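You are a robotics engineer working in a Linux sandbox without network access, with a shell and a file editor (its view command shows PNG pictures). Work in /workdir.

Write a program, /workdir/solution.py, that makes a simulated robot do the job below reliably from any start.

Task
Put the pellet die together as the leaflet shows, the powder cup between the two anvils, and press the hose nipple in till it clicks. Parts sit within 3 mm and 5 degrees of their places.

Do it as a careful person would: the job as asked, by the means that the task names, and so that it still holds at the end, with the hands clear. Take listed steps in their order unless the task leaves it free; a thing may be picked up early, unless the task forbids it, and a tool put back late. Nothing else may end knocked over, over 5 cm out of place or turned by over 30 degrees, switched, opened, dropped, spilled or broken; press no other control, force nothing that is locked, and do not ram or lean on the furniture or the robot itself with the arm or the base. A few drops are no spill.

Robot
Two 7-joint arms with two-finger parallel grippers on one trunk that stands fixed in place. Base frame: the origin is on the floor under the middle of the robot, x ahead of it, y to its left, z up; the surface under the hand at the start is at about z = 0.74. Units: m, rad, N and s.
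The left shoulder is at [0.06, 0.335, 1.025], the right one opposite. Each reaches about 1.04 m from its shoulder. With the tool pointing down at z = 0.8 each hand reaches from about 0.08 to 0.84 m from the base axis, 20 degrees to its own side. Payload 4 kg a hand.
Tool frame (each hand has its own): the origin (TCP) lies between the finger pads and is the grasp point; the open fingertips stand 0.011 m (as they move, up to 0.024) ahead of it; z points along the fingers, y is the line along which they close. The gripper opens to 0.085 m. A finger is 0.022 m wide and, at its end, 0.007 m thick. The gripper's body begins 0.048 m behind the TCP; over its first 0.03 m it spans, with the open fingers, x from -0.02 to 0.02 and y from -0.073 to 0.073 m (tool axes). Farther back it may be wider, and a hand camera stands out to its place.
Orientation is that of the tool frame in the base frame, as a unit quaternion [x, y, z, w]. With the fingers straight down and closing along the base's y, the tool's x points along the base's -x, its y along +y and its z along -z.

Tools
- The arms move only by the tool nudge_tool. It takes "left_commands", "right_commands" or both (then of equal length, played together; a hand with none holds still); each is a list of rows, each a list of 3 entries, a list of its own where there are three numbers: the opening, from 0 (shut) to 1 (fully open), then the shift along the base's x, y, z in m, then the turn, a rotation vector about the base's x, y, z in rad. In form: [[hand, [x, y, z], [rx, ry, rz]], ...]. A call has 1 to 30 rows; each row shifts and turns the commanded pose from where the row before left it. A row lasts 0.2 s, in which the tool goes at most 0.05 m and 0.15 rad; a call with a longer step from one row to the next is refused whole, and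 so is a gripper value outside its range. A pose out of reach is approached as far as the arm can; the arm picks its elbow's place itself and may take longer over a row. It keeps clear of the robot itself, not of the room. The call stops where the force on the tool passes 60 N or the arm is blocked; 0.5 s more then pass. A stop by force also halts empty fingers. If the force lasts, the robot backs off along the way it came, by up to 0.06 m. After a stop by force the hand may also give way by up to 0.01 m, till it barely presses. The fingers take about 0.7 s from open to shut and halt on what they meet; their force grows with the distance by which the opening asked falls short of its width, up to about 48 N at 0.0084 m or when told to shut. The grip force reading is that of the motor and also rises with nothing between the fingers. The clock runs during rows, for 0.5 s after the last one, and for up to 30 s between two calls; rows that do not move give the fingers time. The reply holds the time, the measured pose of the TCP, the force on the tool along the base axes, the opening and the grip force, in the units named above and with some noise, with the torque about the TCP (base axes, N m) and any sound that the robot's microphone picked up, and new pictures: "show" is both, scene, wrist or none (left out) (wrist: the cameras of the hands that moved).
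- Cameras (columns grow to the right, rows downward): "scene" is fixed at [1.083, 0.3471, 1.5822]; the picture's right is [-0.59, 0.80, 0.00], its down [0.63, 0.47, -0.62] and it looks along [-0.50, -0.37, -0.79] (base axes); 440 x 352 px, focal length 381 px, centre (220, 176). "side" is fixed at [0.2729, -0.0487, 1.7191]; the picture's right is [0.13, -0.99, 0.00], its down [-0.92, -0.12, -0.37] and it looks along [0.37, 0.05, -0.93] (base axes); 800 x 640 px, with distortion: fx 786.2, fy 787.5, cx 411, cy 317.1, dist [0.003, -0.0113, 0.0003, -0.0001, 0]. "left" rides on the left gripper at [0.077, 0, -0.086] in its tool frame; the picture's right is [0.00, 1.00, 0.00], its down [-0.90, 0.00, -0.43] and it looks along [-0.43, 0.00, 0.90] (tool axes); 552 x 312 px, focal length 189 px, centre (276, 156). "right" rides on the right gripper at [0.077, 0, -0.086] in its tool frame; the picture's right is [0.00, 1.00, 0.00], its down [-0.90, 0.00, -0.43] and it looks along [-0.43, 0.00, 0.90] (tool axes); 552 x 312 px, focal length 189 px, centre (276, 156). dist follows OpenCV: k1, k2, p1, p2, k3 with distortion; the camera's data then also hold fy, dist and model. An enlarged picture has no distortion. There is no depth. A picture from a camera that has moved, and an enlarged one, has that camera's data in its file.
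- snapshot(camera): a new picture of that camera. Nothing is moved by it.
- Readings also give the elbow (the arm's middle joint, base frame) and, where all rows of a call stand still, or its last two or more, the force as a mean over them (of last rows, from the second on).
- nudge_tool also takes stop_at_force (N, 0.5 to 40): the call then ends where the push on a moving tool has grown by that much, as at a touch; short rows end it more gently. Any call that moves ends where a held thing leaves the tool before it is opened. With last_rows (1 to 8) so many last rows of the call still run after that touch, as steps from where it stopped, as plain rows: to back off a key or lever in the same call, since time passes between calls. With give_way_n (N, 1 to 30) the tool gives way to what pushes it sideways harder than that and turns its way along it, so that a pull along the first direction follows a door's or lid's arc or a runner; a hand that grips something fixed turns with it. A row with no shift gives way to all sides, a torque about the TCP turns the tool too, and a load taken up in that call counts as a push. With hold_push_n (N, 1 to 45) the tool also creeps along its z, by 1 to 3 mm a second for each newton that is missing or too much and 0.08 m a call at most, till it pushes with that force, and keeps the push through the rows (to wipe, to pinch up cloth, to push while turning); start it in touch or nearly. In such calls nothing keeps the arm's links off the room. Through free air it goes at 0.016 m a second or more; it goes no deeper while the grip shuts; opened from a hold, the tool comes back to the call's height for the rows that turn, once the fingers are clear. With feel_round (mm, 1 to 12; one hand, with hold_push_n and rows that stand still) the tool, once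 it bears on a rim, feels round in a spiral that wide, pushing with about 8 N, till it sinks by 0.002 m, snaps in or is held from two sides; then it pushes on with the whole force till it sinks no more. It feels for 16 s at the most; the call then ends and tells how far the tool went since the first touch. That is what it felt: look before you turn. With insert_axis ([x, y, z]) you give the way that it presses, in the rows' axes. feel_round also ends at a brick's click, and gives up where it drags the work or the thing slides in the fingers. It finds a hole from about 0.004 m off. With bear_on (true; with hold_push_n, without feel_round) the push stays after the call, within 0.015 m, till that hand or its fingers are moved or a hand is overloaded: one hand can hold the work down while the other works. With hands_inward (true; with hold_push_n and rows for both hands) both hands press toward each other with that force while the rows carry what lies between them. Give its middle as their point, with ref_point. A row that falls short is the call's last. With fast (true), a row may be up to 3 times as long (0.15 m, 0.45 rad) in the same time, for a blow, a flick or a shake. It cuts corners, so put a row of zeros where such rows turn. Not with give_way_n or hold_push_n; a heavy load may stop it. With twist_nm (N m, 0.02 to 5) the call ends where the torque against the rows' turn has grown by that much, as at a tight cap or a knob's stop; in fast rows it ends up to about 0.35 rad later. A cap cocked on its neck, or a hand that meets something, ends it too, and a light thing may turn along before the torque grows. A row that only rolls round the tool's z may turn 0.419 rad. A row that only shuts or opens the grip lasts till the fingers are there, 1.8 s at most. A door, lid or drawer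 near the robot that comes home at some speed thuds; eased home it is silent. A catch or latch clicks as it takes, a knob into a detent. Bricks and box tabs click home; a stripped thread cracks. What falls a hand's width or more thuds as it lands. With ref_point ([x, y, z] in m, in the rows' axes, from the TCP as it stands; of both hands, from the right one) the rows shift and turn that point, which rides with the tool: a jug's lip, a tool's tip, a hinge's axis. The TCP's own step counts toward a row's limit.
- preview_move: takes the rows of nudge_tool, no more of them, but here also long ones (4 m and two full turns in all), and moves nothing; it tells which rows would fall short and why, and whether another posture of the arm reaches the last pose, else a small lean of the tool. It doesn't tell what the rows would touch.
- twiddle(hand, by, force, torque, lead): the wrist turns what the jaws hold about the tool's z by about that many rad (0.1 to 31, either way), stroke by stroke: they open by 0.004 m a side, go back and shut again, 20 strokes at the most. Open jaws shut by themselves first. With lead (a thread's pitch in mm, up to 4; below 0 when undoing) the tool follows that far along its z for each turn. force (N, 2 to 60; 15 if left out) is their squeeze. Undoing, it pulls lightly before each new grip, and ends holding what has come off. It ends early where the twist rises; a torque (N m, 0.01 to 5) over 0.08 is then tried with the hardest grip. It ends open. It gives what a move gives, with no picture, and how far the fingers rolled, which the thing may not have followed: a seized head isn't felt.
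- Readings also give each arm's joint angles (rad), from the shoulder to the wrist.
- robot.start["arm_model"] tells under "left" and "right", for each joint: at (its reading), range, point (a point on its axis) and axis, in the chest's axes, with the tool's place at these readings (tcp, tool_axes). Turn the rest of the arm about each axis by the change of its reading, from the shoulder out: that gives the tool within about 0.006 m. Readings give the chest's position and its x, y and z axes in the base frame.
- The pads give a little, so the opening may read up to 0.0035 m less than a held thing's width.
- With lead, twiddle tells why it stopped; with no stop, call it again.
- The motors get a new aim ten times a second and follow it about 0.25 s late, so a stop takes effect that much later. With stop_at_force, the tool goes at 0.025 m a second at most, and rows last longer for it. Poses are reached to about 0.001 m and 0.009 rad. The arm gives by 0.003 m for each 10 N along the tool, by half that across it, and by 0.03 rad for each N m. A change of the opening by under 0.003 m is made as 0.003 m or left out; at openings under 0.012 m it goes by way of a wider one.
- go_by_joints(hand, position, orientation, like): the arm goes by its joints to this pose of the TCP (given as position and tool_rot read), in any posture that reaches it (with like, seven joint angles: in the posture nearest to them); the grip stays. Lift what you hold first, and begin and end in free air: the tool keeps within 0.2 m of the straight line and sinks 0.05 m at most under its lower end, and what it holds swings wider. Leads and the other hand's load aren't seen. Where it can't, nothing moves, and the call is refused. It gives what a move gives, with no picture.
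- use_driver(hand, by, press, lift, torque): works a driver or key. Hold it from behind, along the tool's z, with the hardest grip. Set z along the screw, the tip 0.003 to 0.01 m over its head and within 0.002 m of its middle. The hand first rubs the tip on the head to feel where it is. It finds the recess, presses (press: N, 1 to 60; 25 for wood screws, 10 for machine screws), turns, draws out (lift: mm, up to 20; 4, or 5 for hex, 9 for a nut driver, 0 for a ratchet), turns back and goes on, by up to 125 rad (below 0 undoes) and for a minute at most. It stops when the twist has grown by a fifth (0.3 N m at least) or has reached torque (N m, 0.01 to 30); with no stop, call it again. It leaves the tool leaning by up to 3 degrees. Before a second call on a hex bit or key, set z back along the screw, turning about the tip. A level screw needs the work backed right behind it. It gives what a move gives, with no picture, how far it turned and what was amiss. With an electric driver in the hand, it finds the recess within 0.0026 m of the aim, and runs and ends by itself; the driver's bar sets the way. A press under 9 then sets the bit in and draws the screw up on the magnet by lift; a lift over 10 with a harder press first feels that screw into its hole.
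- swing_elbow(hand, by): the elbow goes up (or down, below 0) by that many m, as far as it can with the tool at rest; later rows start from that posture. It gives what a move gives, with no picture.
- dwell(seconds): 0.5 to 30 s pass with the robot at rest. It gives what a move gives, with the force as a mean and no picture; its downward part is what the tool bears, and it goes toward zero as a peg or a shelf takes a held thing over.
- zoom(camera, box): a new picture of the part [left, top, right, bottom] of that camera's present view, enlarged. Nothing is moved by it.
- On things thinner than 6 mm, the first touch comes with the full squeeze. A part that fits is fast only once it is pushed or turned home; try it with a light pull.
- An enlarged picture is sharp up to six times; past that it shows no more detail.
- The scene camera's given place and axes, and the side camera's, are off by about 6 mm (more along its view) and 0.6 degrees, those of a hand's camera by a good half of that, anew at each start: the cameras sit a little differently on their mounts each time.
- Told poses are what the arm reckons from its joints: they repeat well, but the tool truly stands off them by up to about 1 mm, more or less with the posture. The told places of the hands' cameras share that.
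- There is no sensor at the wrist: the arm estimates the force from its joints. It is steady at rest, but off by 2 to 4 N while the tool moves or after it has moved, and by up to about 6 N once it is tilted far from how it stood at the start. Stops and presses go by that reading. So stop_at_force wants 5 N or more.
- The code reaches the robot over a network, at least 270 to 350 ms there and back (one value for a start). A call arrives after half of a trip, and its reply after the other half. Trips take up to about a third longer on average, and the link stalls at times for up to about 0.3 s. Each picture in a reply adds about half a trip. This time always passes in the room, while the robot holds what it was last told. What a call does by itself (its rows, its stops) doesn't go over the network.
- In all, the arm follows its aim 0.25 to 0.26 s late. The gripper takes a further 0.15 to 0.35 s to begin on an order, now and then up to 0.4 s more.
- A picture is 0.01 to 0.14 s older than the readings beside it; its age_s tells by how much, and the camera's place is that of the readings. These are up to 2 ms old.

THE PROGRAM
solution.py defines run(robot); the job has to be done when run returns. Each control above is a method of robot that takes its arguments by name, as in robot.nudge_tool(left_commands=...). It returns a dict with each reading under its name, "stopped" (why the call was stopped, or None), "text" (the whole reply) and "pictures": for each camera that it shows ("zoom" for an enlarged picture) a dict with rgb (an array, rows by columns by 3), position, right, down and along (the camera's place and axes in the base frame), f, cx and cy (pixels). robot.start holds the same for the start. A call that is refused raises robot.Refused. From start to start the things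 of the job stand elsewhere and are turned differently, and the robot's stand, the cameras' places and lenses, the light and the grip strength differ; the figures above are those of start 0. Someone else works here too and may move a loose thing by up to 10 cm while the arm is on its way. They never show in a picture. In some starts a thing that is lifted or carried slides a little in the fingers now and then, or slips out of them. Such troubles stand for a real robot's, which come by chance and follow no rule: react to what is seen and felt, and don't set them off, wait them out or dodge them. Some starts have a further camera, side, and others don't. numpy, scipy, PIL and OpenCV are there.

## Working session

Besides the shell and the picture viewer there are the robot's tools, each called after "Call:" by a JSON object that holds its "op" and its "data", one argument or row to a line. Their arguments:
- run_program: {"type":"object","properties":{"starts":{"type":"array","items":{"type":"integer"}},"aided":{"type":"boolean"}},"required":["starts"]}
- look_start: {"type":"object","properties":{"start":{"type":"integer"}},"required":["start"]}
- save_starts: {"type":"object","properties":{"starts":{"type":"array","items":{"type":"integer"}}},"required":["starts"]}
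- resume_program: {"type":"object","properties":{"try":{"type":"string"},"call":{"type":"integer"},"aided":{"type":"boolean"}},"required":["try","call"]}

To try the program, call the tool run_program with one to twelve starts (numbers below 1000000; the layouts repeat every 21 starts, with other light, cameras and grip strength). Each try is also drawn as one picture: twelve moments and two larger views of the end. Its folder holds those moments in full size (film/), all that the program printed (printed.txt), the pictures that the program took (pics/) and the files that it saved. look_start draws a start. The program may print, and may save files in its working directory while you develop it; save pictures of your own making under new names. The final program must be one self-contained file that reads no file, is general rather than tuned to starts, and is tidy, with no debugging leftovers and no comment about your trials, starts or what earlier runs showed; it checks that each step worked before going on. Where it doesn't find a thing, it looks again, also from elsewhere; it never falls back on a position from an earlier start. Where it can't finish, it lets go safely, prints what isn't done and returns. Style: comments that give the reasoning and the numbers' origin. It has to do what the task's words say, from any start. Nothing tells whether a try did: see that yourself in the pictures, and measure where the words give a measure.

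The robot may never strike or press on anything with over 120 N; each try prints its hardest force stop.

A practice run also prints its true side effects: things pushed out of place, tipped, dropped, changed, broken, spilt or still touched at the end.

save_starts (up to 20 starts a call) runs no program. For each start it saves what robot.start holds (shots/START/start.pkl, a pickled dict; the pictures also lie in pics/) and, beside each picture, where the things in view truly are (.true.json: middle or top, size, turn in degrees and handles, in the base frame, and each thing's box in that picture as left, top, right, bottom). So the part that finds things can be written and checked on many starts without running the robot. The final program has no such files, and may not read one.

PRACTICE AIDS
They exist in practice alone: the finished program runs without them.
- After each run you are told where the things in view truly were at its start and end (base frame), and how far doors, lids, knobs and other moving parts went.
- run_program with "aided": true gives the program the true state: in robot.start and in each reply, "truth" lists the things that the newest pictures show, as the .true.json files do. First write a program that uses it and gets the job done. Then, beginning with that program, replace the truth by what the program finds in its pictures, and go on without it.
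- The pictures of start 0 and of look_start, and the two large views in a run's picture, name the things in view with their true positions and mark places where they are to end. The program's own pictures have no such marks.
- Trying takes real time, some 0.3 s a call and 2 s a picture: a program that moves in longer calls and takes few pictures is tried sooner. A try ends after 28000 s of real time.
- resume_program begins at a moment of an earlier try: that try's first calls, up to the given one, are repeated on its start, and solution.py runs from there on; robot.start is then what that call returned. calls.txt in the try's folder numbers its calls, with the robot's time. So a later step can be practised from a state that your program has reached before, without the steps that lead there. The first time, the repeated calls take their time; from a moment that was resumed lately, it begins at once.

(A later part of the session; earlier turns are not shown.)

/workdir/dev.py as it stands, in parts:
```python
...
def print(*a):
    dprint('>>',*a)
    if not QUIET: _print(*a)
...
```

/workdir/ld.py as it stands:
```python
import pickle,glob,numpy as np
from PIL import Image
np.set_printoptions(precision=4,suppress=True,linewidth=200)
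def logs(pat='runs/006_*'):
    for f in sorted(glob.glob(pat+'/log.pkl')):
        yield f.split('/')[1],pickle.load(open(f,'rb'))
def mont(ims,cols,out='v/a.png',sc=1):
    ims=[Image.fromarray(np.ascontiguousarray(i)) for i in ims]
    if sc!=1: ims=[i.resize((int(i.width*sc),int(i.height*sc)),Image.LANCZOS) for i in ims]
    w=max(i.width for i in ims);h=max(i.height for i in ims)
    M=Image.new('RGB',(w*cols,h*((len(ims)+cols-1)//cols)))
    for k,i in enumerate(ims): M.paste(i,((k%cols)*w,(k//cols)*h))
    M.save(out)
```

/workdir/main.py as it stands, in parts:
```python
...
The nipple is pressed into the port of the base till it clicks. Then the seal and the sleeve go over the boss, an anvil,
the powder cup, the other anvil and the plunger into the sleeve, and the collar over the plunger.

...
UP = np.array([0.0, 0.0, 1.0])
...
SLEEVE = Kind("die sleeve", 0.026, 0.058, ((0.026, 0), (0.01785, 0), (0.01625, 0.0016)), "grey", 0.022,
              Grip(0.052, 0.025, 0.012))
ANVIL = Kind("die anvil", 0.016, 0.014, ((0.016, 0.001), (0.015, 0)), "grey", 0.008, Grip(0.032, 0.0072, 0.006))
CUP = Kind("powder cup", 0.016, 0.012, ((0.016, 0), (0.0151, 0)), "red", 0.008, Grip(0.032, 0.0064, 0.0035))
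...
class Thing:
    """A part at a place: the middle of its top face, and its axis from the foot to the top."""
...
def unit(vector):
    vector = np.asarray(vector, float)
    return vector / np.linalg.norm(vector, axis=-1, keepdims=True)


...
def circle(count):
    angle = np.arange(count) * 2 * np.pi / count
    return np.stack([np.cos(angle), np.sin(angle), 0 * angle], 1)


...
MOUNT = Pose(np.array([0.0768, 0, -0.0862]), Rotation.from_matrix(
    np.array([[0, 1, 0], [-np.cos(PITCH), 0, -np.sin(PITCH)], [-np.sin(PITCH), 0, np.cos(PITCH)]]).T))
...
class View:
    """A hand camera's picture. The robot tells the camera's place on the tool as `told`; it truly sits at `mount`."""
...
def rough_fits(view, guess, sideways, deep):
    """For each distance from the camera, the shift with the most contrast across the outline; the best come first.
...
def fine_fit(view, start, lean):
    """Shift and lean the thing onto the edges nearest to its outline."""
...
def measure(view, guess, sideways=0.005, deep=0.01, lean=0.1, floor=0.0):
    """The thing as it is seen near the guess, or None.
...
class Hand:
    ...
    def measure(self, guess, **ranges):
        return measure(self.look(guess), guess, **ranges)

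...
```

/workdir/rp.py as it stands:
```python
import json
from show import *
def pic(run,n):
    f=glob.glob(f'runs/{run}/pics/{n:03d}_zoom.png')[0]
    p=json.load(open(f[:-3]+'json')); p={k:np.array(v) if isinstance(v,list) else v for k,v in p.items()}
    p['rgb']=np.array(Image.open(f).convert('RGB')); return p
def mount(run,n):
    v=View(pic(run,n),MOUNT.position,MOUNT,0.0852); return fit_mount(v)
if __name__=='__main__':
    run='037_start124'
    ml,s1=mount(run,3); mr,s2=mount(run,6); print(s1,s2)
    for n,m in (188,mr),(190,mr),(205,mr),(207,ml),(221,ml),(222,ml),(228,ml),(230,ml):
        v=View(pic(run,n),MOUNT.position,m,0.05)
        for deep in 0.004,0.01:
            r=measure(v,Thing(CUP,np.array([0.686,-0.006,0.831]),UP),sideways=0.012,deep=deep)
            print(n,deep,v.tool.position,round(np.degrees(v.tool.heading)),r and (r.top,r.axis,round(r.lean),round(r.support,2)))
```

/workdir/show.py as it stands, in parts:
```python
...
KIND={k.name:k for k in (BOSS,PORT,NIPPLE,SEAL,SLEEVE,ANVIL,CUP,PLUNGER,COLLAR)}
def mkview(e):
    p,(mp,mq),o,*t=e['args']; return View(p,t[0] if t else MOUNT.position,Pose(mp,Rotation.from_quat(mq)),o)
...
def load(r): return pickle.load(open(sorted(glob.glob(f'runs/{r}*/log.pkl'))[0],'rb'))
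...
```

```bash
cd /workdir && cat > rp2.py <<'E'
from rp import *
run='037_start124'
ml,s1=mount(run,3); mr,s2=mount(run,6)
def mirror(v,f):
    s=unit(v.position-f.top); return replace(f,axis=2*(f.axis@s)*s-f.axis)
for n,m in (188,mr),(190,mr),(205,mr),(207,ml),(221,ml),(228,ml),(230,ml):
    v=View(pic(run,n),MOUNT.position,m,0.05)
    g=Thing(CUP,np.array([0.686,-0.006,0.831]),UP)
    print(n)
    res=[]
    for slope in np.vstack([0.13*circle(6),0.26*circle(10),0.42*circle(12)]):
        l=replace(g,axis=unit(UP+slope))
        for st in rough_fits(v,l,0.012,0.004)[:1]:
            f=fine_fit(v,st,0.1); f2=fine_fit(v,f,0.1); res.append((f.support,f2.support,round(np.linalg.norm(slope),2),f2))
    for a,b,s,f in sorted(res,key=lambda r:-r[1])[:4]: print('   ',round(a,2),round(b,2),s,f.top,f.axis,round(f.lean))
    r=measure(v,g,sideways=0.012,deep=0.004) or measure(v,g,sideways=0.012,deep=0.01)
    q=mirror(v,r); q=max([fine_fit(v,s,0.1) for s in [q]+rough_fits(v,q,0.002,0.004)[:2]],key=lambda f:f.support)
    print('   now',round(r.support,2),r.axis,'mirror',round(q.support,2),q.axis)
E
python rp2.py
```

```text
188
    0.71 0.71 0.26 [ 0.6846 -0.0065  0.8314] [0.36   0.1947 0.9124] 24
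    0.71 0.71 0.42 [ 0.6846 -0.0065  0.8315] [0.3603 0.1947 0.9123] 24
    0.66 0.66 0.42 [ 0.6836 -0.0071  0.8314] [-0.3254 -0.1771  0.9288] 22
    0.54 0.54 0.42 [ 0.684  -0.0073  0.8276] [-0.3498 -0.0928  0.9322] 21
   now 0.71 [0.3587 0.1922 0.9134] mirror 0.96 [-0.3894 -0.2023  0.8986]
190
    0.79 0.79 0.13 [ 0.6846 -0.0064  0.8318] [0.3468 0.1816 0.9202] 23
    0.78 0.78 0.26 [ 0.6846 -0.0064  0.8319] [0.3481 0.1807 0.9199] 23
    0.77 0.77 0.42 [ 0.6846 -0.0064  0.8318] [0.3474 0.1803 0.9202] 23
    0.72 0.72 0.42 [ 0.6836 -0.0069  0.8318] [-0.3334 -0.1729  0.9268] 22
   now 0.79 [0.3431 0.1768 0.9225] mirror 0.72 [-0.3342 -0.173   0.9265]
205
    0.79 0.79 0.42 [ 0.6844 -0.0062  0.832 ] [0.3678 0.1818 0.912 ] 24
    0.74 0.72 0.26 [ 0.6834 -0.0068  0.8319] [-0.3368 -0.1734  0.9255] 22
    0.73 0.71 0.13 [ 0.6834 -0.0068  0.832 ] [-0.337  -0.1734  0.9254] 22
    0.73 0.7 0.42 [ 0.6834 -0.0068  0.832 ] [-0.3372 -0.1729  0.9254] 22
   now 0.74 [-0.3342 -0.1743  0.9262] mirror 0.79 [0.3675 0.1811 0.9122]
207
    0.73 0.72 0.26 [ 0.684  -0.0017  0.83  ] [0.3369 0.1933 0.9215] 23
    0.64 0.64 0.42 [ 0.6834 -0.0018  0.8256] [-0.3394 -0.2256  0.9132] 24
    0.61 0.6 0.42 [ 0.6842 -0.0012  0.8247] [0.349  0.1826 0.9192] 23
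    0.56 0.55 0.42 [ 0.6834 -0.0026  0.8264] [-0.3489 -0.0903  0.9328] 21
   now 0.73 [0.3336 0.1955 0.9222] mirror 0.99 [-0.3887 -0.2025  0.8988]
221
    0.68 0.68 0.42 [ 0.6842 -0.0017  0.8301] [0.3649 0.2159 0.9057] 25
    0.69 0.66 0.42 [ 0.6833 -0.0022  0.8304] [-0.3733 -0.1976  0.9064] 25
    0.56 0.54 0.42 [ 0.6832 -0.0018  0.827 ] [-0.3058 -0.2622  0.9153] 24
    0.52 0.52 0.26 [ 0.6829 -0.0019  0.8252] [-0.2949 -0.1217  0.9477] 19
   now 0.59 [-0.1947 -0.0996  0.9758] mirror 0.52 [0.1881 0.0765 0.9792]
228
    0.99 0.78 0.42 [ 0.6844 -0.0016  0.8292] [0.411  0.2307 0.882 ] 28
    0.65 0.54 0.42 [ 0.6832 -0.0019  0.8253] [-0.3561 -0.2235  0.9073] 25
    0.54 0.52 0.26 [ 0.6836 -0.0016  0.8254] [0.3137 0.154  0.937 ] 20
    0.54 0.51 0.26 [ 0.6827 -0.0021  0.8254] [-0.287  -0.1365  0.9482] 19
   now 0.59 [-0.1964 -0.0899  0.9764] mirror 0.48 [0.18   0.0862 0.9799]
230
    0.99 0.85 0.42 [ 0.6834 -0.0023  0.829 ] [-0.397  -0.2112  0.8932] 27
    0.7 0.7 0.26 [ 0.6841 -0.002   0.8301] [0.3591 0.159  0.9197] 23
    0.68 0.69 0.26 [ 0.683  -0.0024  0.8308] [-0.3575 -0.2423  0.9019] 26
    0.62 0.6 0.42 [ 0.6842 -0.0014  0.8246] [0.3528 0.1642 0.9212] 23
   now 0.7 [0.3502 0.1634 0.9223] mirror 0.99 [-0.4019 -0.2144  0.8902]
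```

```bash
cd /workdir && cat > rp3.py <<'E'
from rp import *
RIM=replace(SLEEVE,rings=SLEEVE.rings[:1])
run='037_start124'
ml,s1=mount(run,3); mr,s2=mount(run,6)
for n,m in (188,mr),(190,mr),(205,mr),(207,ml),(221,ml),(228,ml),(230,ml):
    v=View(pic(run,n),MOUNT.position,m,0.05)
    g=Thing(CUP,np.array([0.686,-0.006,0.831]),UP)
    r=measure(v,g,sideways=0.012,deep=0.004) or measure(v,g,sideways=0.012,deep=0.01)
    s=measure(v,Thing(RIM,np.array([0.686,-0.006,0.825]),UP),sideways=0.006,deep=0.006,lean=0.01)
    print(n,round(r.support,2),r.axis,'sleeve',round(s.support,2),s.top,'shift',((r.top-s.top)*1e3).round(1))
for f in sorted(glob.glob('runs/0[23]*/log.pkl')):
    for e in pickle.load(open(f,'rb')):
        if e.get('who')=='press' and e['kind'] in('die anvil','powder cup') and e['ok']:
            v=mkview(e); r=Thing(KIND[e['kind']],*e['res'])
            s=measure(v,Thing(RIM,np.r_[r.top[:2],0.825],UP),sideways=0.006,deep=0.006,lean=0.01)
            print(f[5:18],e['call'],e['kind'],round(r.support,2),r.top[2].round(4),r.axis,'sleeve',s and (round(s.support,2),s.top[2].round(4),((r.top-s.top)*1e3).round(1)))
E
python rp3.py; ./lg 038_start128 | grep -n -A22 "SQUARE" | sed -n 23,60p | cut -c1-230
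```

```text
188 0.71 [0.3587 0.1922 0.9134] sleeve 1.0 [ 0.6861 -0.0058  0.8242] shift [-1.4 -0.8  7.1]
190 0.79 [0.3431 0.1768 0.9225] sleeve 1.0 [ 0.6861 -0.0057  0.8244] shift [-1.4 -0.7  7.2]
205 0.74 [-0.3342 -0.1743  0.9262] sleeve 1.0 [ 0.6859 -0.0055  0.8245] shift [-2.5 -1.3  7.3]
207 0.73 [0.3336 0.1955 0.9222] sleeve 0.97 [ 0.6854 -0.001   0.8226] shift [-1.4 -0.7  7.3]
221 0.59 [-0.1947 -0.0996  0.9758] sleeve 0.95 [ 0.6856 -0.0009  0.8224] shift [ 0.1  0.1 15.4]
228 0.59 [-0.1964 -0.0899  0.9764] sleeve 0.96 [ 0.6854 -0.0011  0.8226] shift [ 0.1  0.2 15.2]
230 0.7 [0.3502 0.1634 0.9223] sleeve 0.94 [ 0.6855 -0.0012  0.8226] shift [-1.4 -0.9  7.4]
033_start104/ 289 die anvil 0.68 0.8423 [-0.0392 -0.0527  0.9978] sleeve (np.float64(1.0), np.float64(0.8249), array([-0.1, -0.3, 17.4]))
034_start101/ 144 die anvil 0.71 0.8423 [-0.1035  0.0462  0.9936] sleeve (np.float64(1.0), np.float64(0.8239), array([-0.5,  0.2, 18.4]))
034_start101/ 159 die anvil 0.82 0.8315 [-0.2228  0.1329  0.9658] sleeve (np.float64(1.0), np.float64(0.824), array([-2.1,  1.3,  7.5]))
034_start104/ 170 die anvil 0.65 0.8421 [-0.0932 -0.0041  0.9956] sleeve (np.float64(1.0), np.float64(0.8246), array([-0.2, -0.1, 17.5]))
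034_start104/ 183 die anvil 0.88 0.8321 [-0.2122 -0.1382  0.9674] sleeve (np.float64(1.0), np.float64(0.8247), array([-1.9, -1.2,  7.3]))
034_start104/ 201 die anvil 0.87 0.8318 [-0.2145 -0.1359  0.9672] sleeve (np.float64(1.0), np.float64(0.8245), array([-1.9, -1.2,  7.3]))
034_start104/ 216 die anvil 0.67 0.8425 [-0.0358 -0.1075  0.9936] sleeve (np.float64(1.0), np.float64(0.8247), array([ 0. , -0.4, 17.8]))
034_start104/ 363 die anvil 0.62 0.8333 [-0.1336  0.0254  0.9907] sleeve (np.float64(1.0), np.float64(0.8245), array([-1.7,  1.3,  8.8]))
034_start97/l 145 die anvil 0.62 0.843 [0.0481 0.0343 0.9983] sleeve (np.float64(1.0), np.float64(0.825), array([ 0.1, -0.1, 18. ]))
034_start97/l 157 die anvil 0.61 0.8427 [ 0.043  -0.      0.9991] sleeve (np.float64(1.0), np.float64(0.8248), array([ 0., -0., 18.]))
034_start97/l 194 die anvil 0.65 0.8426 [-0.0039  0.0081  1.    ] sleeve (np.float64(1.0), np.float64(0.8247), array([-0. , -0.1, 17.9]))
034_start97/l 206 die anvil 0.63 0.8428 [-0.051   0.0039  0.9987] sleeve (np.float64(1.0), np.float64(0.8249), array([-0.1, -0.2, 17.9]))
034_start99/l 161 die anvil 0.94 0.8322 [ 0.2894 -0.076   0.9542] sleeve (np.float64(1.0), np.float64(0.8246), array([ 2.6, -0.8,  7.7]))
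034_start99/l 175 die anvil 0.94 0.8323 [ 0.2609 -0.0214  0.9651] sleeve (np.float64(1.0), np.float64(0.8247), array([ 2.4, -0.3,  7.6]))
034_start99/l 193 die anvil 0.93 0.8323 [ 0.2711 -0.0348  0.9619] sleeve (np.float64(1.0), np.float64(0.8248), array([ 2.5, -0.4,  7.5]))
034_start99/l 206 die anvil 0.94 0.832 [ 0.2428 -0.028   0.9697] sleeve (np.float64(1.0), np.float64(0.8246), array([ 2.3, -0.3,  7.4]))
035_start101/ 194 die anvil 0.81 0.8314 [-0.1967  0.123   0.9727] sleeve (np.float64(1.0), np.float64(0.8241), array([-1.9,  1.1,  7.4]))
035_start101/ 206 die anvil 0.79 0.8315 [-0.1736  0.1425  0.9745] sleeve (np.float64(1.0), np.float64(0.8242), array([-1.8,  1.3,  7.3]))
035_start101/ 223 die anvil 0.78 0.8316 [-0.1532  0.1724  0.973 ] sleeve (np.float64(1.0), np.float64(0.8242), array([-1.6,  1.5,  7.4]))
035_start101/ 235 die anvil 0.74 0.8314 [-0.151   0.1799  0.972 ] sleeve (np.float64(1.0), np.float64(0.8241), array([-1.5,  1.7,  7.3]))
035_start97/l 154 powder cup 1.0 0.8308 [ 0.1029 -0.182   0.9779] sleeve (np.float64(1.0), np.float64(0.8248), array([ 0.8, -1.3,  6. ]))
035_start99/l 167 die anvil 0.81 0.8316 [0.1628 0.0364 0.986 ] sleeve (np.float64(1.0), np.float64(0.8245), array([1.8, 0.5, 7. ]))
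035_start99/l 197 powder cup 0.95 0.8309 [-0.3183  0.1515  0.9358] sleeve (np.float64(1.0), np.float64(0.8246), array([ 1. , -0.4,  6.3]))
035_start99/l 212 powder cup 1.0 0.8308 [ 0.3202 -0.1207  0.9396] sleeve (np.float64(1.0), np.float64(0.8246), array([ 2. , -0.8,  6.2]))
036_start117/ 170 powder cup 0.93 0.832 [-0.2522  0.0993  0.9626] sleeve (np.float64(1.0), np.float64(0.8256), array([-1.6,  0.7,  6.4]))
038_start123/ 173 powder cup 1.0 0.8318 [-0.3136 -0.2348  0.9201] sleeve (np.float64(1.0), np.float64(0.8254), array([-2. , -1.4,  6.4]))
59-#60 MEAS check_hold seal ok sup 0.90 top [0.7039 0.3065 0.7788] d [-4.6 -0.9  0.5] lean 5.2 err [ 0.7 -0.4 -0.7] tt 6
--
73:SQUARE left [-23.   4.]
74-#74 t114.6 l n3 ask39.0  [0.6642 0.0875 0.8423] F [-0.6 1.1 -1.1] o 0.0389 g 0.0 
75-#75 MEAS press seal ok sup 0.92 top [0.7277 0.0585 0.7773] d [-0.2  0.2  0.2] lean 10.2 err [ 0.6  0.1 -0.1] tt 10
76-#76 t117.0 l n5 ask39.0  [0.7263 0.0588 0.8086] F [-0.1 2.6 1.4] o 0.0389 g 0.1 
77-#77 t118.8 l n5 ask39.0 {'saf': 6} [0.7269 0.0597 0.7979] F [0.7 2.3 3.8] o 0.0389 g 1.4 
78-#78 t121.6 l n10 ask39.0 {'hold_push_n': 15 'give_way_n': 3} [0.7267 0.0597 0.7914] F [-0.9 3.4 13.6] o 0.0392 g 2.3 
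79-#79 t124.4 l n10 ask39.0 {'hold_push_n': 25 'give_way_n': 3} [0.7271 0.0596 0.7902] F [-0.6 2.8 24.6] o 0.0396 g 3.6 
80-#80 t127.3 l n10 ask39.0 {'hold_push_n': 30 'give_way_n': 3} [0.7274 0.0592 0.7899] F [-1.7 1.6 29.6] o 0.04 g 5.2 
81-#81 t128.9 l n5 ask39.0  [0.7227 0.0621 0.7997] F [1.1 0.0 1.7] o 0.0389 g 0.1 stopped in row 5 (left hand): the held thing left the tool; the commanded pose is now the measured one
82-#82 t130.5 l n4 ask39.0  [0.7275 0.0593 0.83] F [0.4 -0.5 -0.4] o 0.0389 g 0.1 
83-#83 t132.2 l n4 ask50.0  [0.6625 0.0871 0.8415] F [0.2 0.8 0.3] o 0.0508 g 0.1 
84-#84 MEAS inspect seal ok sup 0.90 top [0.7276 0.0576 0.7676] d [ 0.2 -0.1  0.3] lean 0.5 err [ 0.6 -0.5  0.1] tt 0
85-PLAN die sleeve left [-13.  16.]  
86-#85 t135.3 l n4 ask64.0  [0.6437 0.2013 0.8491] F [0.0 0.4 -0.3] o 0.0648 g 0.0 
87-#86 MEAS aim_at sleeve ok sup 0.99 top [0.6914 0.1884 0.7984] d [-0.9 -0.1  0.5] lean 0.7 err [ 0.7 -0.8  0.4] tt 0
88-#87 t138.1 l n3 ask64.0  [0.6908 0.1886 0.83] F [1.0 2.2 1.8] o 0.0648 g 0.2 
89-#88 MEAS aim_at sleeve ok sup 0.92 top [0.6913 0.1884 0.7979] d [-0.   0.1 -0.5] lean 0.1 err [ 0.4 -0.5 -0.1] tt 0
90-#89 t141.9 l n12 ask64.0 {'saf': 8} [0.6911 0.1886 0.7964] F [0.4 0.1 -0.4] o 0.0648 g 0.1 
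91-#90 t143.5 l n1 ask40.0  [0.6912 0.1888 0.7968] F [-0.3 0.2 0.2] o 0.0511 g 46.1 
92-#91 t144.9 l n3 ask40.0  [0.6908 0.1894 0.818] F [-1.0 1.2 -7.0] o 0.0511 g 45.8 
93-#92 MEAS check_hold sleeve ok sup 0.97 top [0.691  0.1885 0.8197] d [-0.4  0.4  0.6] lean 0.7 err [ 0.4 -0.6  0.7] tt 0
94-#93 t147.7 l n6 ask40.0  [0.681 0.0798 0.8737] F [0.5 1.0 -4.8] o 0.0511 g 45.6 
95-#94 MEAS check_hold sleeve ok sup 0.92 top [0.6808 0.0783 0.8758] d [ 0. -0.  0.] lean 0.8 err [ 1.1 -0.8  0.8] tt 0
```

```bash
cd /workdir && grep -h -E "^  #.*nudge" runs/03[3-8]*/log.txt | grep -E "stopped|blocked|short" | grep -v "changed by as much" | sed 's/ J \[.*//' | cut -c1-330 | head -30; python - <<'E'
from ld import *
import cv2
ims=[]
for n in (89,91,106,108,121,123):
    im=np.array(Image.open(f'runs/037_start128/pics/{n:03d}_zoom.png').convert('RGB'))
    cv2.putText(im,str(n),(4,20),0,.7,(255,0,255),2); ims.append(im)
mont(ims,3,'v/a.png',0.7)
E
```

```text
  #45 t70.2 nudge r n10 ask0.0 {'hold_push_n': 8, 'feel_round': 3} [0.6979, 0.033, 0.7954] F [0.1, 0.4, 0.5] o 0.0159 g 47.3 the right tool went since the first touch: [-0.0003, -0.0012, -0.0074] | stopped in row 10 (right hand): it sank and bears again, or is held from two sides; the commanded pose is now the measured one
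  #62 t105.1 nudge l n10 ask0.0 {'hold_push_n': 42, 'give_way_n': 3} [0.6978, 0.0369, 0.817] F [-1.6, 0.4, 3.4] o 0.0 g 37.7 heard: snap | stops so far: 1 | stopped in row 10 (left hand): the arm was blocked; the commanded pose is now the measured one
  #96 t155.5 nudge l n5 ask39.0  [0.7019, 0.0867, 0.8005] F [1.0, -0.1, 0.9] o 0.0388 g 0.3 stops so far: 1 | stopped in row 2 (left hand): the held thing left the tool; the commanded pose is now the measured one
  #109 t179.2 nudge l n5 ask39.0  [0.6971, 0.0866, 0.7902] F [2.4, -0.8, 0.2] o 0.038 g 0.1 stops so far: 1 | stopped in row 4 (left hand): the held thing left the tool; the commanded pose is now the measured one
  #43 t70.2 nudge r n10 ask0.0 {'hold_push_n': 8, 'feel_round': 3} [0.68, 0.0163, 0.7934] F [-1.6, 0.8, 0.5] o 0.0156 g 44.5 the right tool went since the first touch: [-0.0013, -0.0009, -0.0072] | stopped in row 10 (right hand): it sank and bears again, or is held from two sides; the commanded pose is now the measured one
  #64 t105.7 nudge l n3 ask0.0  [0.6479, 0.3458, 0.8001] F [0.2, -0.1, -1.4] o 0.0 g 34.6 stopped in row 3 (left hand): the held thing left the tool; the commanded pose is now the measured one
  #100 t161.6 nudge l n5 ask39.0  [0.6837, 0.0674, 0.7889] F [0.5, 0.5, -1.5] o 0.0388 g 0.0 stopped in row 2 (left hand): the held thing left the tool; the commanded pose is now the measured one
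  #51 t88.7 nudge l n8 ask0.0  [0.6364, 0.0289, 0.8618] F [1.5, -1.1, 1.1] o 0.0 g 36.6 stopped in row 8 (left hand): the held thing left the tool; the commanded pose is now the measured one
  #205 t376.9 nudge l n10 ask0.0  [0.6354, 0.1433, 0.8497] F [2.2, -1.0, 0.1] o 0.0 g 36.5 heard: thud | stopped in row 9 (left hand): the held thing left the tool; the commanded pose is now the measured one
  #258 t464.9 nudge l n5 ask39.0  [0.6829, 0.0646, 0.7897] F [0.3, -0.7, 1.3] o 0.0391 g 0.1 stopped in row 2 (left hand): the held thing left the tool; the commanded pose is now the measured one
  #270 t482.4 nudge l n7 ask40.0  [0.6622, 0.1559, 0.8742] F [0.7, -2.0, 0.5] o 0.04 g 0.0 stopped in row 5 (left hand): the held thing left the tool; the commanded pose is now the measured one
  #345 t592.5 nudge r n11 ask26.0  [0.6673, -0.0521, 0.8707] F [-2.8, -0.3, -0.8] o 0.0256 g 0.1 stopped in row 8 (right hand): the held thing left the tool; the commanded pose is now the measured one
  #43 t68.5 nudge r n10 ask0.0 {'hold_push_n': 8, 'feel_round': 3} [0.6794, -0.0559, 0.7953] F [-1.0, -0.1, 2.7] o 0.0157 g 42.5 the right tool went since the first touch: [-0.0005, -0.0005, -0.0073] | stopped in row 10 (right hand): it sank and bears again, or is held from two sides; the commanded pose is now the measured one
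  #89 t151.4 nudge r n5 ask39.0  [0.6844, -0.005, 0.7898] F [-1.5, -1.0, 2.4] o 0.0392 g 0.0 stopped in row 3 (right hand): the held thing left the tool; the commanded pose is now the measured one
  #157 t257.7 nudge r n10 ask26.0  [0.6361, -0.0663, 0.872] F [-0.6, 1.3, 3.3] o 0.0259 g 0.1 heard: thud | stopped in row 9 (right hand): the held thing left the tool; the commanded pose is now the measured one
  #99 t158.0 nudge l n5 ask39.0  [0.6877, 0.107, 0.7894] F [1.6, -0.2, 0.0] o 0.0389 g 0.0 stopped in row 2 (left hand): the held thing left the tool; the commanded pose is now the measured one
  #172 t277.8 nudge r n12 ask26.0  [0.7054, -0.2147, 0.8752] F [-1.3, -0.8, 0.1] o 0.0261 g 0.1 stopped in row 8 (right hand): the held thing left the tool; the commanded pose is now the measured one
  #191 t307.1 nudge r n10 ask26.0  [0.5997, -0.2535, 0.8725] F [-1.7, -3.1, 0.6] o 0.0261 g 0.0 stopped in row 4 (right hand): the held thing left the tool; the commanded pose is now the measured one
  #208 t334.5 nudge r n3 ask26.0  [0.5794, -0.2501, 0.7948] F [-1.7, -2.7, -0.9] o 0.0261 g 0.0 stopped in row 3 (right hand): the held thing left the tool; the commanded pose is now the measured one
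  #294 t492.8 nudge l n19 ask41.0  [0.8025, 0.3494, 0.9078] F [-0.1, 1.6, -0.7] o 0.0412 g 0.0 heard: thud | stopped in row 5 (left hand): the held thing left the tool; the commanded pose is now the measured one
  #324 t548.1 nudge l n19 ask41.0  [0.729, 0.1287, 0.9105] F [-0.3, 0.7, 0.1] o 0.0409 g 0.0 heard: thud | stopped in row 13 (left hand): the held thing left the tool; the commanded pose is now the measured one
  #101 t165.7 nudge l n5 ask39.0  [0.7294, 0.0592, 0.7899] F [-0.8, -0.4, 0.0] o 0.0388 g 0.0 stopped in row 2 (left hand): the held thing left the tool; the commanded pose is now the measured one
  #111 t183.4 nudge l n3 ask40.0  [0.6928, 0.1909, 0.8226] F [0.2, 0.1, -0.6] o 0.0399 g 0.0 stopped in row 3 (left hand): the held thing left the tool; the commanded pose is now the measured one
  #88 t133.9 nudge l n5 ask39.0  [0.7111, 0.0337, 0.79] F [2.1, 0.9, 0.4] o 0.0377 g 0.0 stopped in row 3 (left hand): the held thing left the tool; the commanded pose is now the measured one
  #86 t144.4 nudge l n5 ask39.0  [0.6631, 0.0702, 0.8013] F [0.3, -0.6, -0.1] o 0.0396 g 0.3 stopped in row 3 (left hand): the held thing left the tool; the commanded pose is now the measured one
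  #102 t171.0 nudge l n5 ask39.0  [0.6577, 0.072, 0.7903] F [1.0, -1.1, -0.5] o 0.0392 g 0.3 stopped in row 5 (left hand): the held thing left the tool; the commanded pose is now the measured one
  #208 t337.9 nudge r n6 ask20.0  [0.6217, 0.0349, 0.8896] F [0.3, 0.2, 1.7] o 0.0196 g 0.0 stopped in row 6 (right hand): the held thing left the tool; the commanded pose is now the measured one
  #92 t150.5 nudge r n5 ask39.0  [0.6683, -0.0364, 0.7901] F [0.7, 1.5, 1.7] o 0.0388 g 0.1 stopped in row 2 (right hand): the held thing left the tool; the commanded pose is now the measured one
  #159 t256.1 nudge r n3 ask26.0  [0.714, -0.3345, 0.8004] F [-1.0, -0.2, -0.5] o 0.0257 g 0.0 stopped in row 3 (right hand): the held thing left the tool; the commanded pose is now the measured one
  #93 t153.8 nudge l n5 ask39.0  [0.7055, 0.1105, 0.8007] F [2.4, 1.2, -0.3] o 0.0385 g 0.3 stopped in row 2 (left hand): the held thing left the tool; the commanded pose is now the measured one
```

View /workdir/v/a.png

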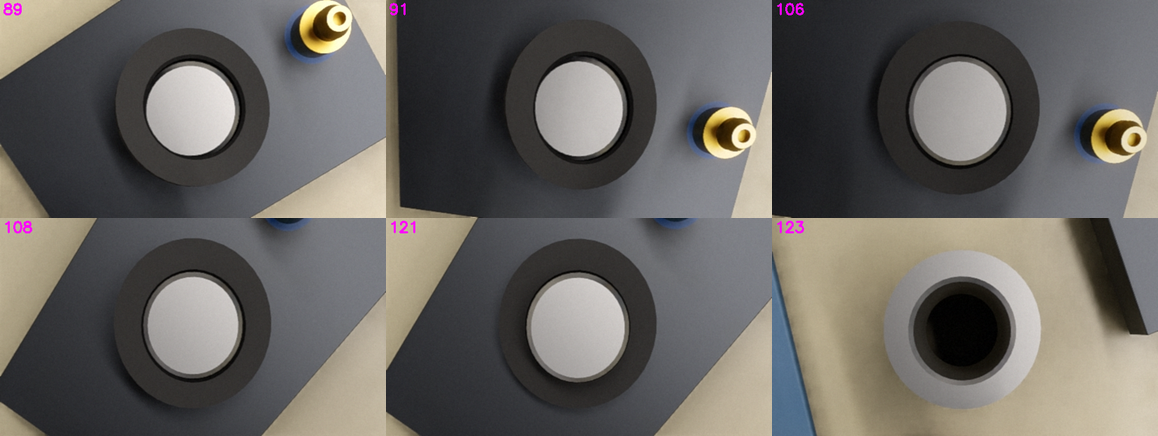

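```bash
cd /workdir && ./lg 036_start117 | grep -B16 -A14 "MEAS press cup" | cut -c1-200; echo; ./lg 038_start123 | grep -B22 -A10 "MEAS press cup" | cut -c1-200
```

```text
#159 t248.4 l n1 ask28.5  [0.6864 0.0662 0.8605] F [-0.1 -2.3 0.3] o 0.032 g 16.2 
#160 t249.4 l n1 ask28.5  [0.6866 0.0659 0.8606] F [-0.1 -2.2 0.1] o 0.032 g 17.1 
PEEK 160 [('cup' [0.687 0.066 0.835] 0)]
#161 t251.7 l n6 ask28.5 {'saf': 7} [0.6856 0.0659 0.8511] F [-2.0 0.4 2.4] o 0.032 g 16.7 stopped in row 6 (left hand): FORCE
PEEK 161 [('cup' [0.687 0.066 0.826] 12)]
#162 t253.1 l n1 ask40.0  [0.6864 0.0653 0.8509] F [0.0 -0.2 0.3] o 0.0398 g 0.0 
PEEK 162 [('cup' [0.686 0.066 0.825] 15)]
#163 t254.9 l n4 ask40.0  [0.6882 0.0648 0.8818] F [0.5 -1.3 -0.2] o 0.0398 g 0.0 
#164 t256.6 l n2 ask50.0  [0.6393 0.0833 0.8743] F [0.8 -2.5 0.5] o 0.0495 g 0.0 
#165 MEAS inspect cup NO sup 0.25 top [0.6833 0.0627 0.8104] d [-3.6 -3.1  8.1] lean 17.2 err [ -1.9  -1.7 -20.3] tt 15
PEEK 165 [('cup' [0.686 0.066 0.825] 15)]
#166 MEAS inspect anvil NO sup 0.18 top [0.6822 0.0626 0.7948] d [-4.7 -3.2  4.4] lean 0.0 err [-3.8 -3.4  4.8] tt 0
#167 t259.5 l n1 ask50.0  [0.6388 0.0829 0.8863] F [0.4 -2.6 -0.2] o 0.0495 g 0.1 
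#168 MEAS inspect cup ok sup 0.91 top [0.6853 0.0664 0.8313] d [-1.6  0.6 -0. ] lean 14.8 err [ 0.7 -0.2  0.5] tt 15
SQUARE left [57.  0.]
#169 t264.0 l n11 ask0.0  [0.6457 -0.0003 0.8982] F [1.3 1.2 -0.3] o 0.0 g 36.6 
#170 MEAS press cup ok sup 0.93 top [0.6848 0.0666 0.832 ] d [-0.5  0.2  0.7] lean 15.7 err [0.3 0.  1.3] tt 15
#171 t266.8 l n3 ask0.0  [0.6917 0.0635 0.8651] F [-0.3 -1.0 -1.3] o 0.0 g 36.4 
#172 t267.9 l n1 ask0.0  [0.6911 0.0637 0.8645] F [-0.5 -1.3 -1.5] o 0.0 g 36.4 
#173 t269.0 l n1 ask0.0  [0.6907 0.0639 0.866] F [0.9 -0.4 -1.0] o 0.0 g 37.1 
#174 t270.1 l n1 ask0.0  [0.6911 0.0651 0.865] F [0.9 -0.5 -0.8] o 0.0 g 37.4 
#175 t272.1 l n5 ask0.0 {'saf': 6} [0.6919 0.0641 0.8579] F [0.2 -0.5 -0.4] o 0.0 g 36.9 stopped in row 5 (left hand): FORCE
#176 t274.9 l n10 ask0.0 {'hold_push_n': 8 'give_way_n': 3} [0.6913 0.0637 0.8424] F [-4.0 0.7 8.2] o 0.0 g 36.6 
#177 t276.8 l n5 ask0.0  [0.691 0.0642 0.8767] F [-0.3 0.6 -1.3] o 0.0 g 37.1 
#178 t277.8 l n1 ask0.0  [0.6913 0.0639 0.8821] F [-0.1 -0.4 -1.1] o 0.0 g 37.0 
#179 t279.2 l n3 ask50.0  [0.6478 0.0003 0.8927] F [0.8 0.7 -1.5] o 0.0499 g 0.1 
#180 MEAS inspect cup ok sup 0.96 top [0.6862 0.0659 0.803 ] d [-0.8  0.1  0.6] lean 1.9 err [ 0.4 -0.   1. ] tt 0
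PEEK 180 [('cup' [0.686 0.066 0.796] 0)]
#181 MEAS inspect anvil NO sup 0.41 top [0.6861 0.0664 0.7993] d [-0.8  0.6  8.9] lean 0.1 err [0.1 0.4 9.3] tt 0
#182 t284.2 l n14 ask50.0  [0.5604 0.4 0.9794] F [0.1 -1.7 -0.9] o 0.0499 g 0.0 
PLAN die anvil right [13. 16.]  

#152 MEAS aim_at cup ok sup 1.00 top [ 0.6365 -0.1968  0.7583] d [ 0.2  0.3 -0.5] lean 0.2 err [0.5 0.2 0.3] tt 0
#153 t239.2 r n5 ask44.0 {'saf': 8} [0.6357 -0.1966 0.7772] F [1.6 1.6 0.0] o 0.0444 g 0.1 
#154 t240.6 r n1 ask28.5  [0.6354 -0.1971 0.7777] F [1.7 1.6 0.4] o 0.032 g 17.6 
#155 t242.1 r n3 ask28.5  [0.6352 -0.1974 0.7996] F [-0.1 0.2 -1.5] o 0.032 g 16.4 
#156 MEAS check_hold cup ok sup 0.98 top [ 0.6367 -0.1968  0.7798] d [-0.5 -0.  -0.2] lean 0.2 err [ 0.7  0.2 -0.2] tt 0
#157 t245.9 r n11 ask28.5  [0.6399 0.0402 0.8707] F [0.3 1.0 -0.5] o 0.032 g 17.5 
#158 MEAS check_hold cup ok sup 0.96 top [0.6406 0.0406 0.851 ] d [-0.1 -0.  -0.2] lean 0.4 err [ 0.6  0.6 -0. ] tt 0
#159 MEAS insert sleeve ok sup 1.00 top [0.6835 0.0652 0.8248] d [ 0.4  0.2 -0.4] lean 0.1 err [ 0.6  0.3 -0.2] tt 0
#160 t248.8 r n4 ask28.5  [0.6831 0.0648 0.8608] F [1.8 0.8 -0.6] o 0.032 g 17.5 
#161 MEAS check_hold cup ok sup 0.91 top [0.6842 0.0655 0.8413] d [0.  0.  0.1] lean 0.2 err [0.2 0.5 0.3] tt 1
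#162 t251.4 r n6 ask28.5 {'saf': 7} [0.6831 0.0645 0.8536] F [0.1 1.1 -1.2] o 0.032 g 17.2 stopped in row 6 (right hand): FORCE
#163 t253.2 r n3 ask28.5 {'saf': 7} [0.683 0.0644 0.8533] F [0.0 0.9 -1.4] o 0.032 g 17.0 stopped in row 3 (right hand): FORCE
#164 t254.6 r n1 ask40.0  [0.6831 0.0645 0.8534] F [0.5 1.6 -1.8] o 0.0408 g 0.0 
#165 t256.3 r n4 ask40.0  [0.6836 0.0649 0.884] F [0.7 2.8 -0.1] o 0.0408 g 0.1 
#166 t257.8 r n2 ask50.0  [0.639 0.0403 0.8688] F [1.6 0.5 -0.3] o 0.0496 g 0.0 
#167 MEAS inspect cup NO sup 0.39 top [0.6835 0.0622 0.8098] d [ 0. -3.  8.] lean 8.7 err [  1.   -3.5 -21.1] tt 23
#168 MEAS inspect anvil NO sup 0.15 top [0.6843 0.0594 0.7952] d [ 0.8 -5.8  5.3] lean 0.0 err [ 1.3 -5.6  5.2] tt 0
#169 t260.6 r n1 ask50.0  [0.6394 0.0391 0.8801] F [1.3 1.6 -0.5] o 0.0496 g 0.0 
#170 MEAS inspect cup ok sup 0.77 top [0.6819 0.0638 0.8316] d [-1.6 -1.5  0.8] lean 19.6 err [ 0.5 -0.1  1. ] tt 23
#171 t266.3 r n16 ask50.0  [0.5593 -0.3998 0.9801] F [1.1 1.4 -1.2] o 0.0496 g 0.0 
SQUARE left [-54.   0.]
#172 t269.2 l n10 ask0.0  [0.635 0.1254 0.8932] F [-1.6 1.3 -1.1] o 0.0 g 36.0 
#173 MEAS press cup ok sup 1.00 top [0.6812 0.0637 0.8318] d [-0.6 -0.   0.2] lean 23.1 err [0.1 0.1 1.3] tt 23
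#174 t271.3 l n3 ask0.0  [0.6886 0.0693 0.8643] F [-0.4 0.7 -0.1] o 0.0 g 35.6 
#175 t272.4 l n1 ask0.0  [0.6884 0.0697 0.8643] F [1.2 0.9 1.2] o 0.0 g 36.2 
#176 t273.5 l n1 ask0.0  [0.6895 0.0697 0.8645] F [-1.3 0.4 -0.3] o 0.0 g 35.2 
#177 t274.6 l n1 ask0.0  [0.6896 0.0697 0.8649] F [0.5 -0.3 -0.4] o 0.0 g 36.0 
#178 t276.5 l n5 ask0.0 {'saf': 6} [0.6899 0.0704 0.8585] F [0.5 -0.2 0.7] o 0.0 g 36.6 stopped in row 5 (left hand): FORCE
#179 t279.4 l n10 ask0.0 {'hold_push_n': 8 'give_way_n': 3} [0.6881 0.0688 0.8427] F [0.1 -1.6 0.7] o 0.0 g 35.8 
#180 t281.4 l n5 ask0.0  [0.6884 0.0697 0.8822] F [-0.6 0.0 -1.0] o 0.0 g 35.9 
#181 t283.6 l n3 ask50.0  [0.6373 0.1262 0.8855] F [-0.1 -0.5 -2.4] o 0.0496 g 0.0 
#182 MEAS inspect cup ok sup 0.97 top [0.6832 0.065  0.8029] d [-0.3 -0.3  1.1] lean 0.1 err [ 0.2 -0.   0.9] tt 0
#183 MEAS inspect anvil NO sup 0.51 top [0.683  0.0649 0.7939] d [-0.5 -0.3  4.1] lean 0.0 err [ 0.  -0.1  3.9] tt 0
```

```bash
cd /workdir && cat > bias.py <<'E'
# error of held-part and guide measurement along the hand's forward and sideways axes, per insertion
from show import *
import collections
R=collections.defaultdict(list)
for f in sorted(glob.glob('runs/03[0-8]*/log.pkl')):
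    L=[e for e in pickle.load(open(f,'rb')) if e.get('tag')=='meas']
    for i,e in enumerate(L[:-1]):
        n=L[i+1]
        if e['who']=='insert' and e['ok'] and n['who']=='check_hold' and n['ok'] and e['kind']=='die sleeve':
            def err(e):
                th=Thing(KIND[e['kind']],*e['res']); tr=[t for t in e['truth'] or [] if e['kind'] in t['name']]
                if not tr: return None
                c=min((np.array(t['centre']) for t in tr),key=lambda c:np.linalg.norm(c-th.middle))
                return th,c
            a,b=err(e),err(n)
            if not a or not b: continue
            v=mkview(n); fw=v.tool.forward; sd=np.cross(UP,fw)
            d=(b[0].middle-b[1])-(np.r_[a[0].top[:2],0]-np.r_[a[1][:2],0])
            cock=any(x['who']=='press' and x['kind']==n['kind'] for x in L[i+2:i+8])
            R[n['kind']].append((f[5:17],d@fw*1e3,d@sd*1e3,b[0].lean,b[0].axis@fw,cock))
for k,l in R.items():
    A=np.array([x[1:5] for x in l]); ok=np.abs(A[:,:2]).max(1)<4
    print(k,len(l),'mean',A[ok].mean(0),'sd',A[ok].std(0))
    for x in l:
        if x[-1]: print('    cocked',x[0],np.array(x[1:5]))
E
python bias.py
```

```text
die anvil 57 mean [-0.0532 -0.1038  0.3125  0.0002] sd [0.3902 0.4758 0.4308 0.0036]
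powder cup 29 mean [ 0.1757 -0.2393  0.3036  0.0011] sd [0.3522 0.519  0.1401 0.0046]
    cocked 036_start117 [-0.1772 -0.3818  0.4279  0.0073]
    cocked 038_start123 [-0.1017  0.3631  0.2171 -0.0033]
die plunger 27 mean [ 0.1578 -0.1659  0.3473 -0.0015] sd [0.3997 0.4651 0.2253 0.0051]
```

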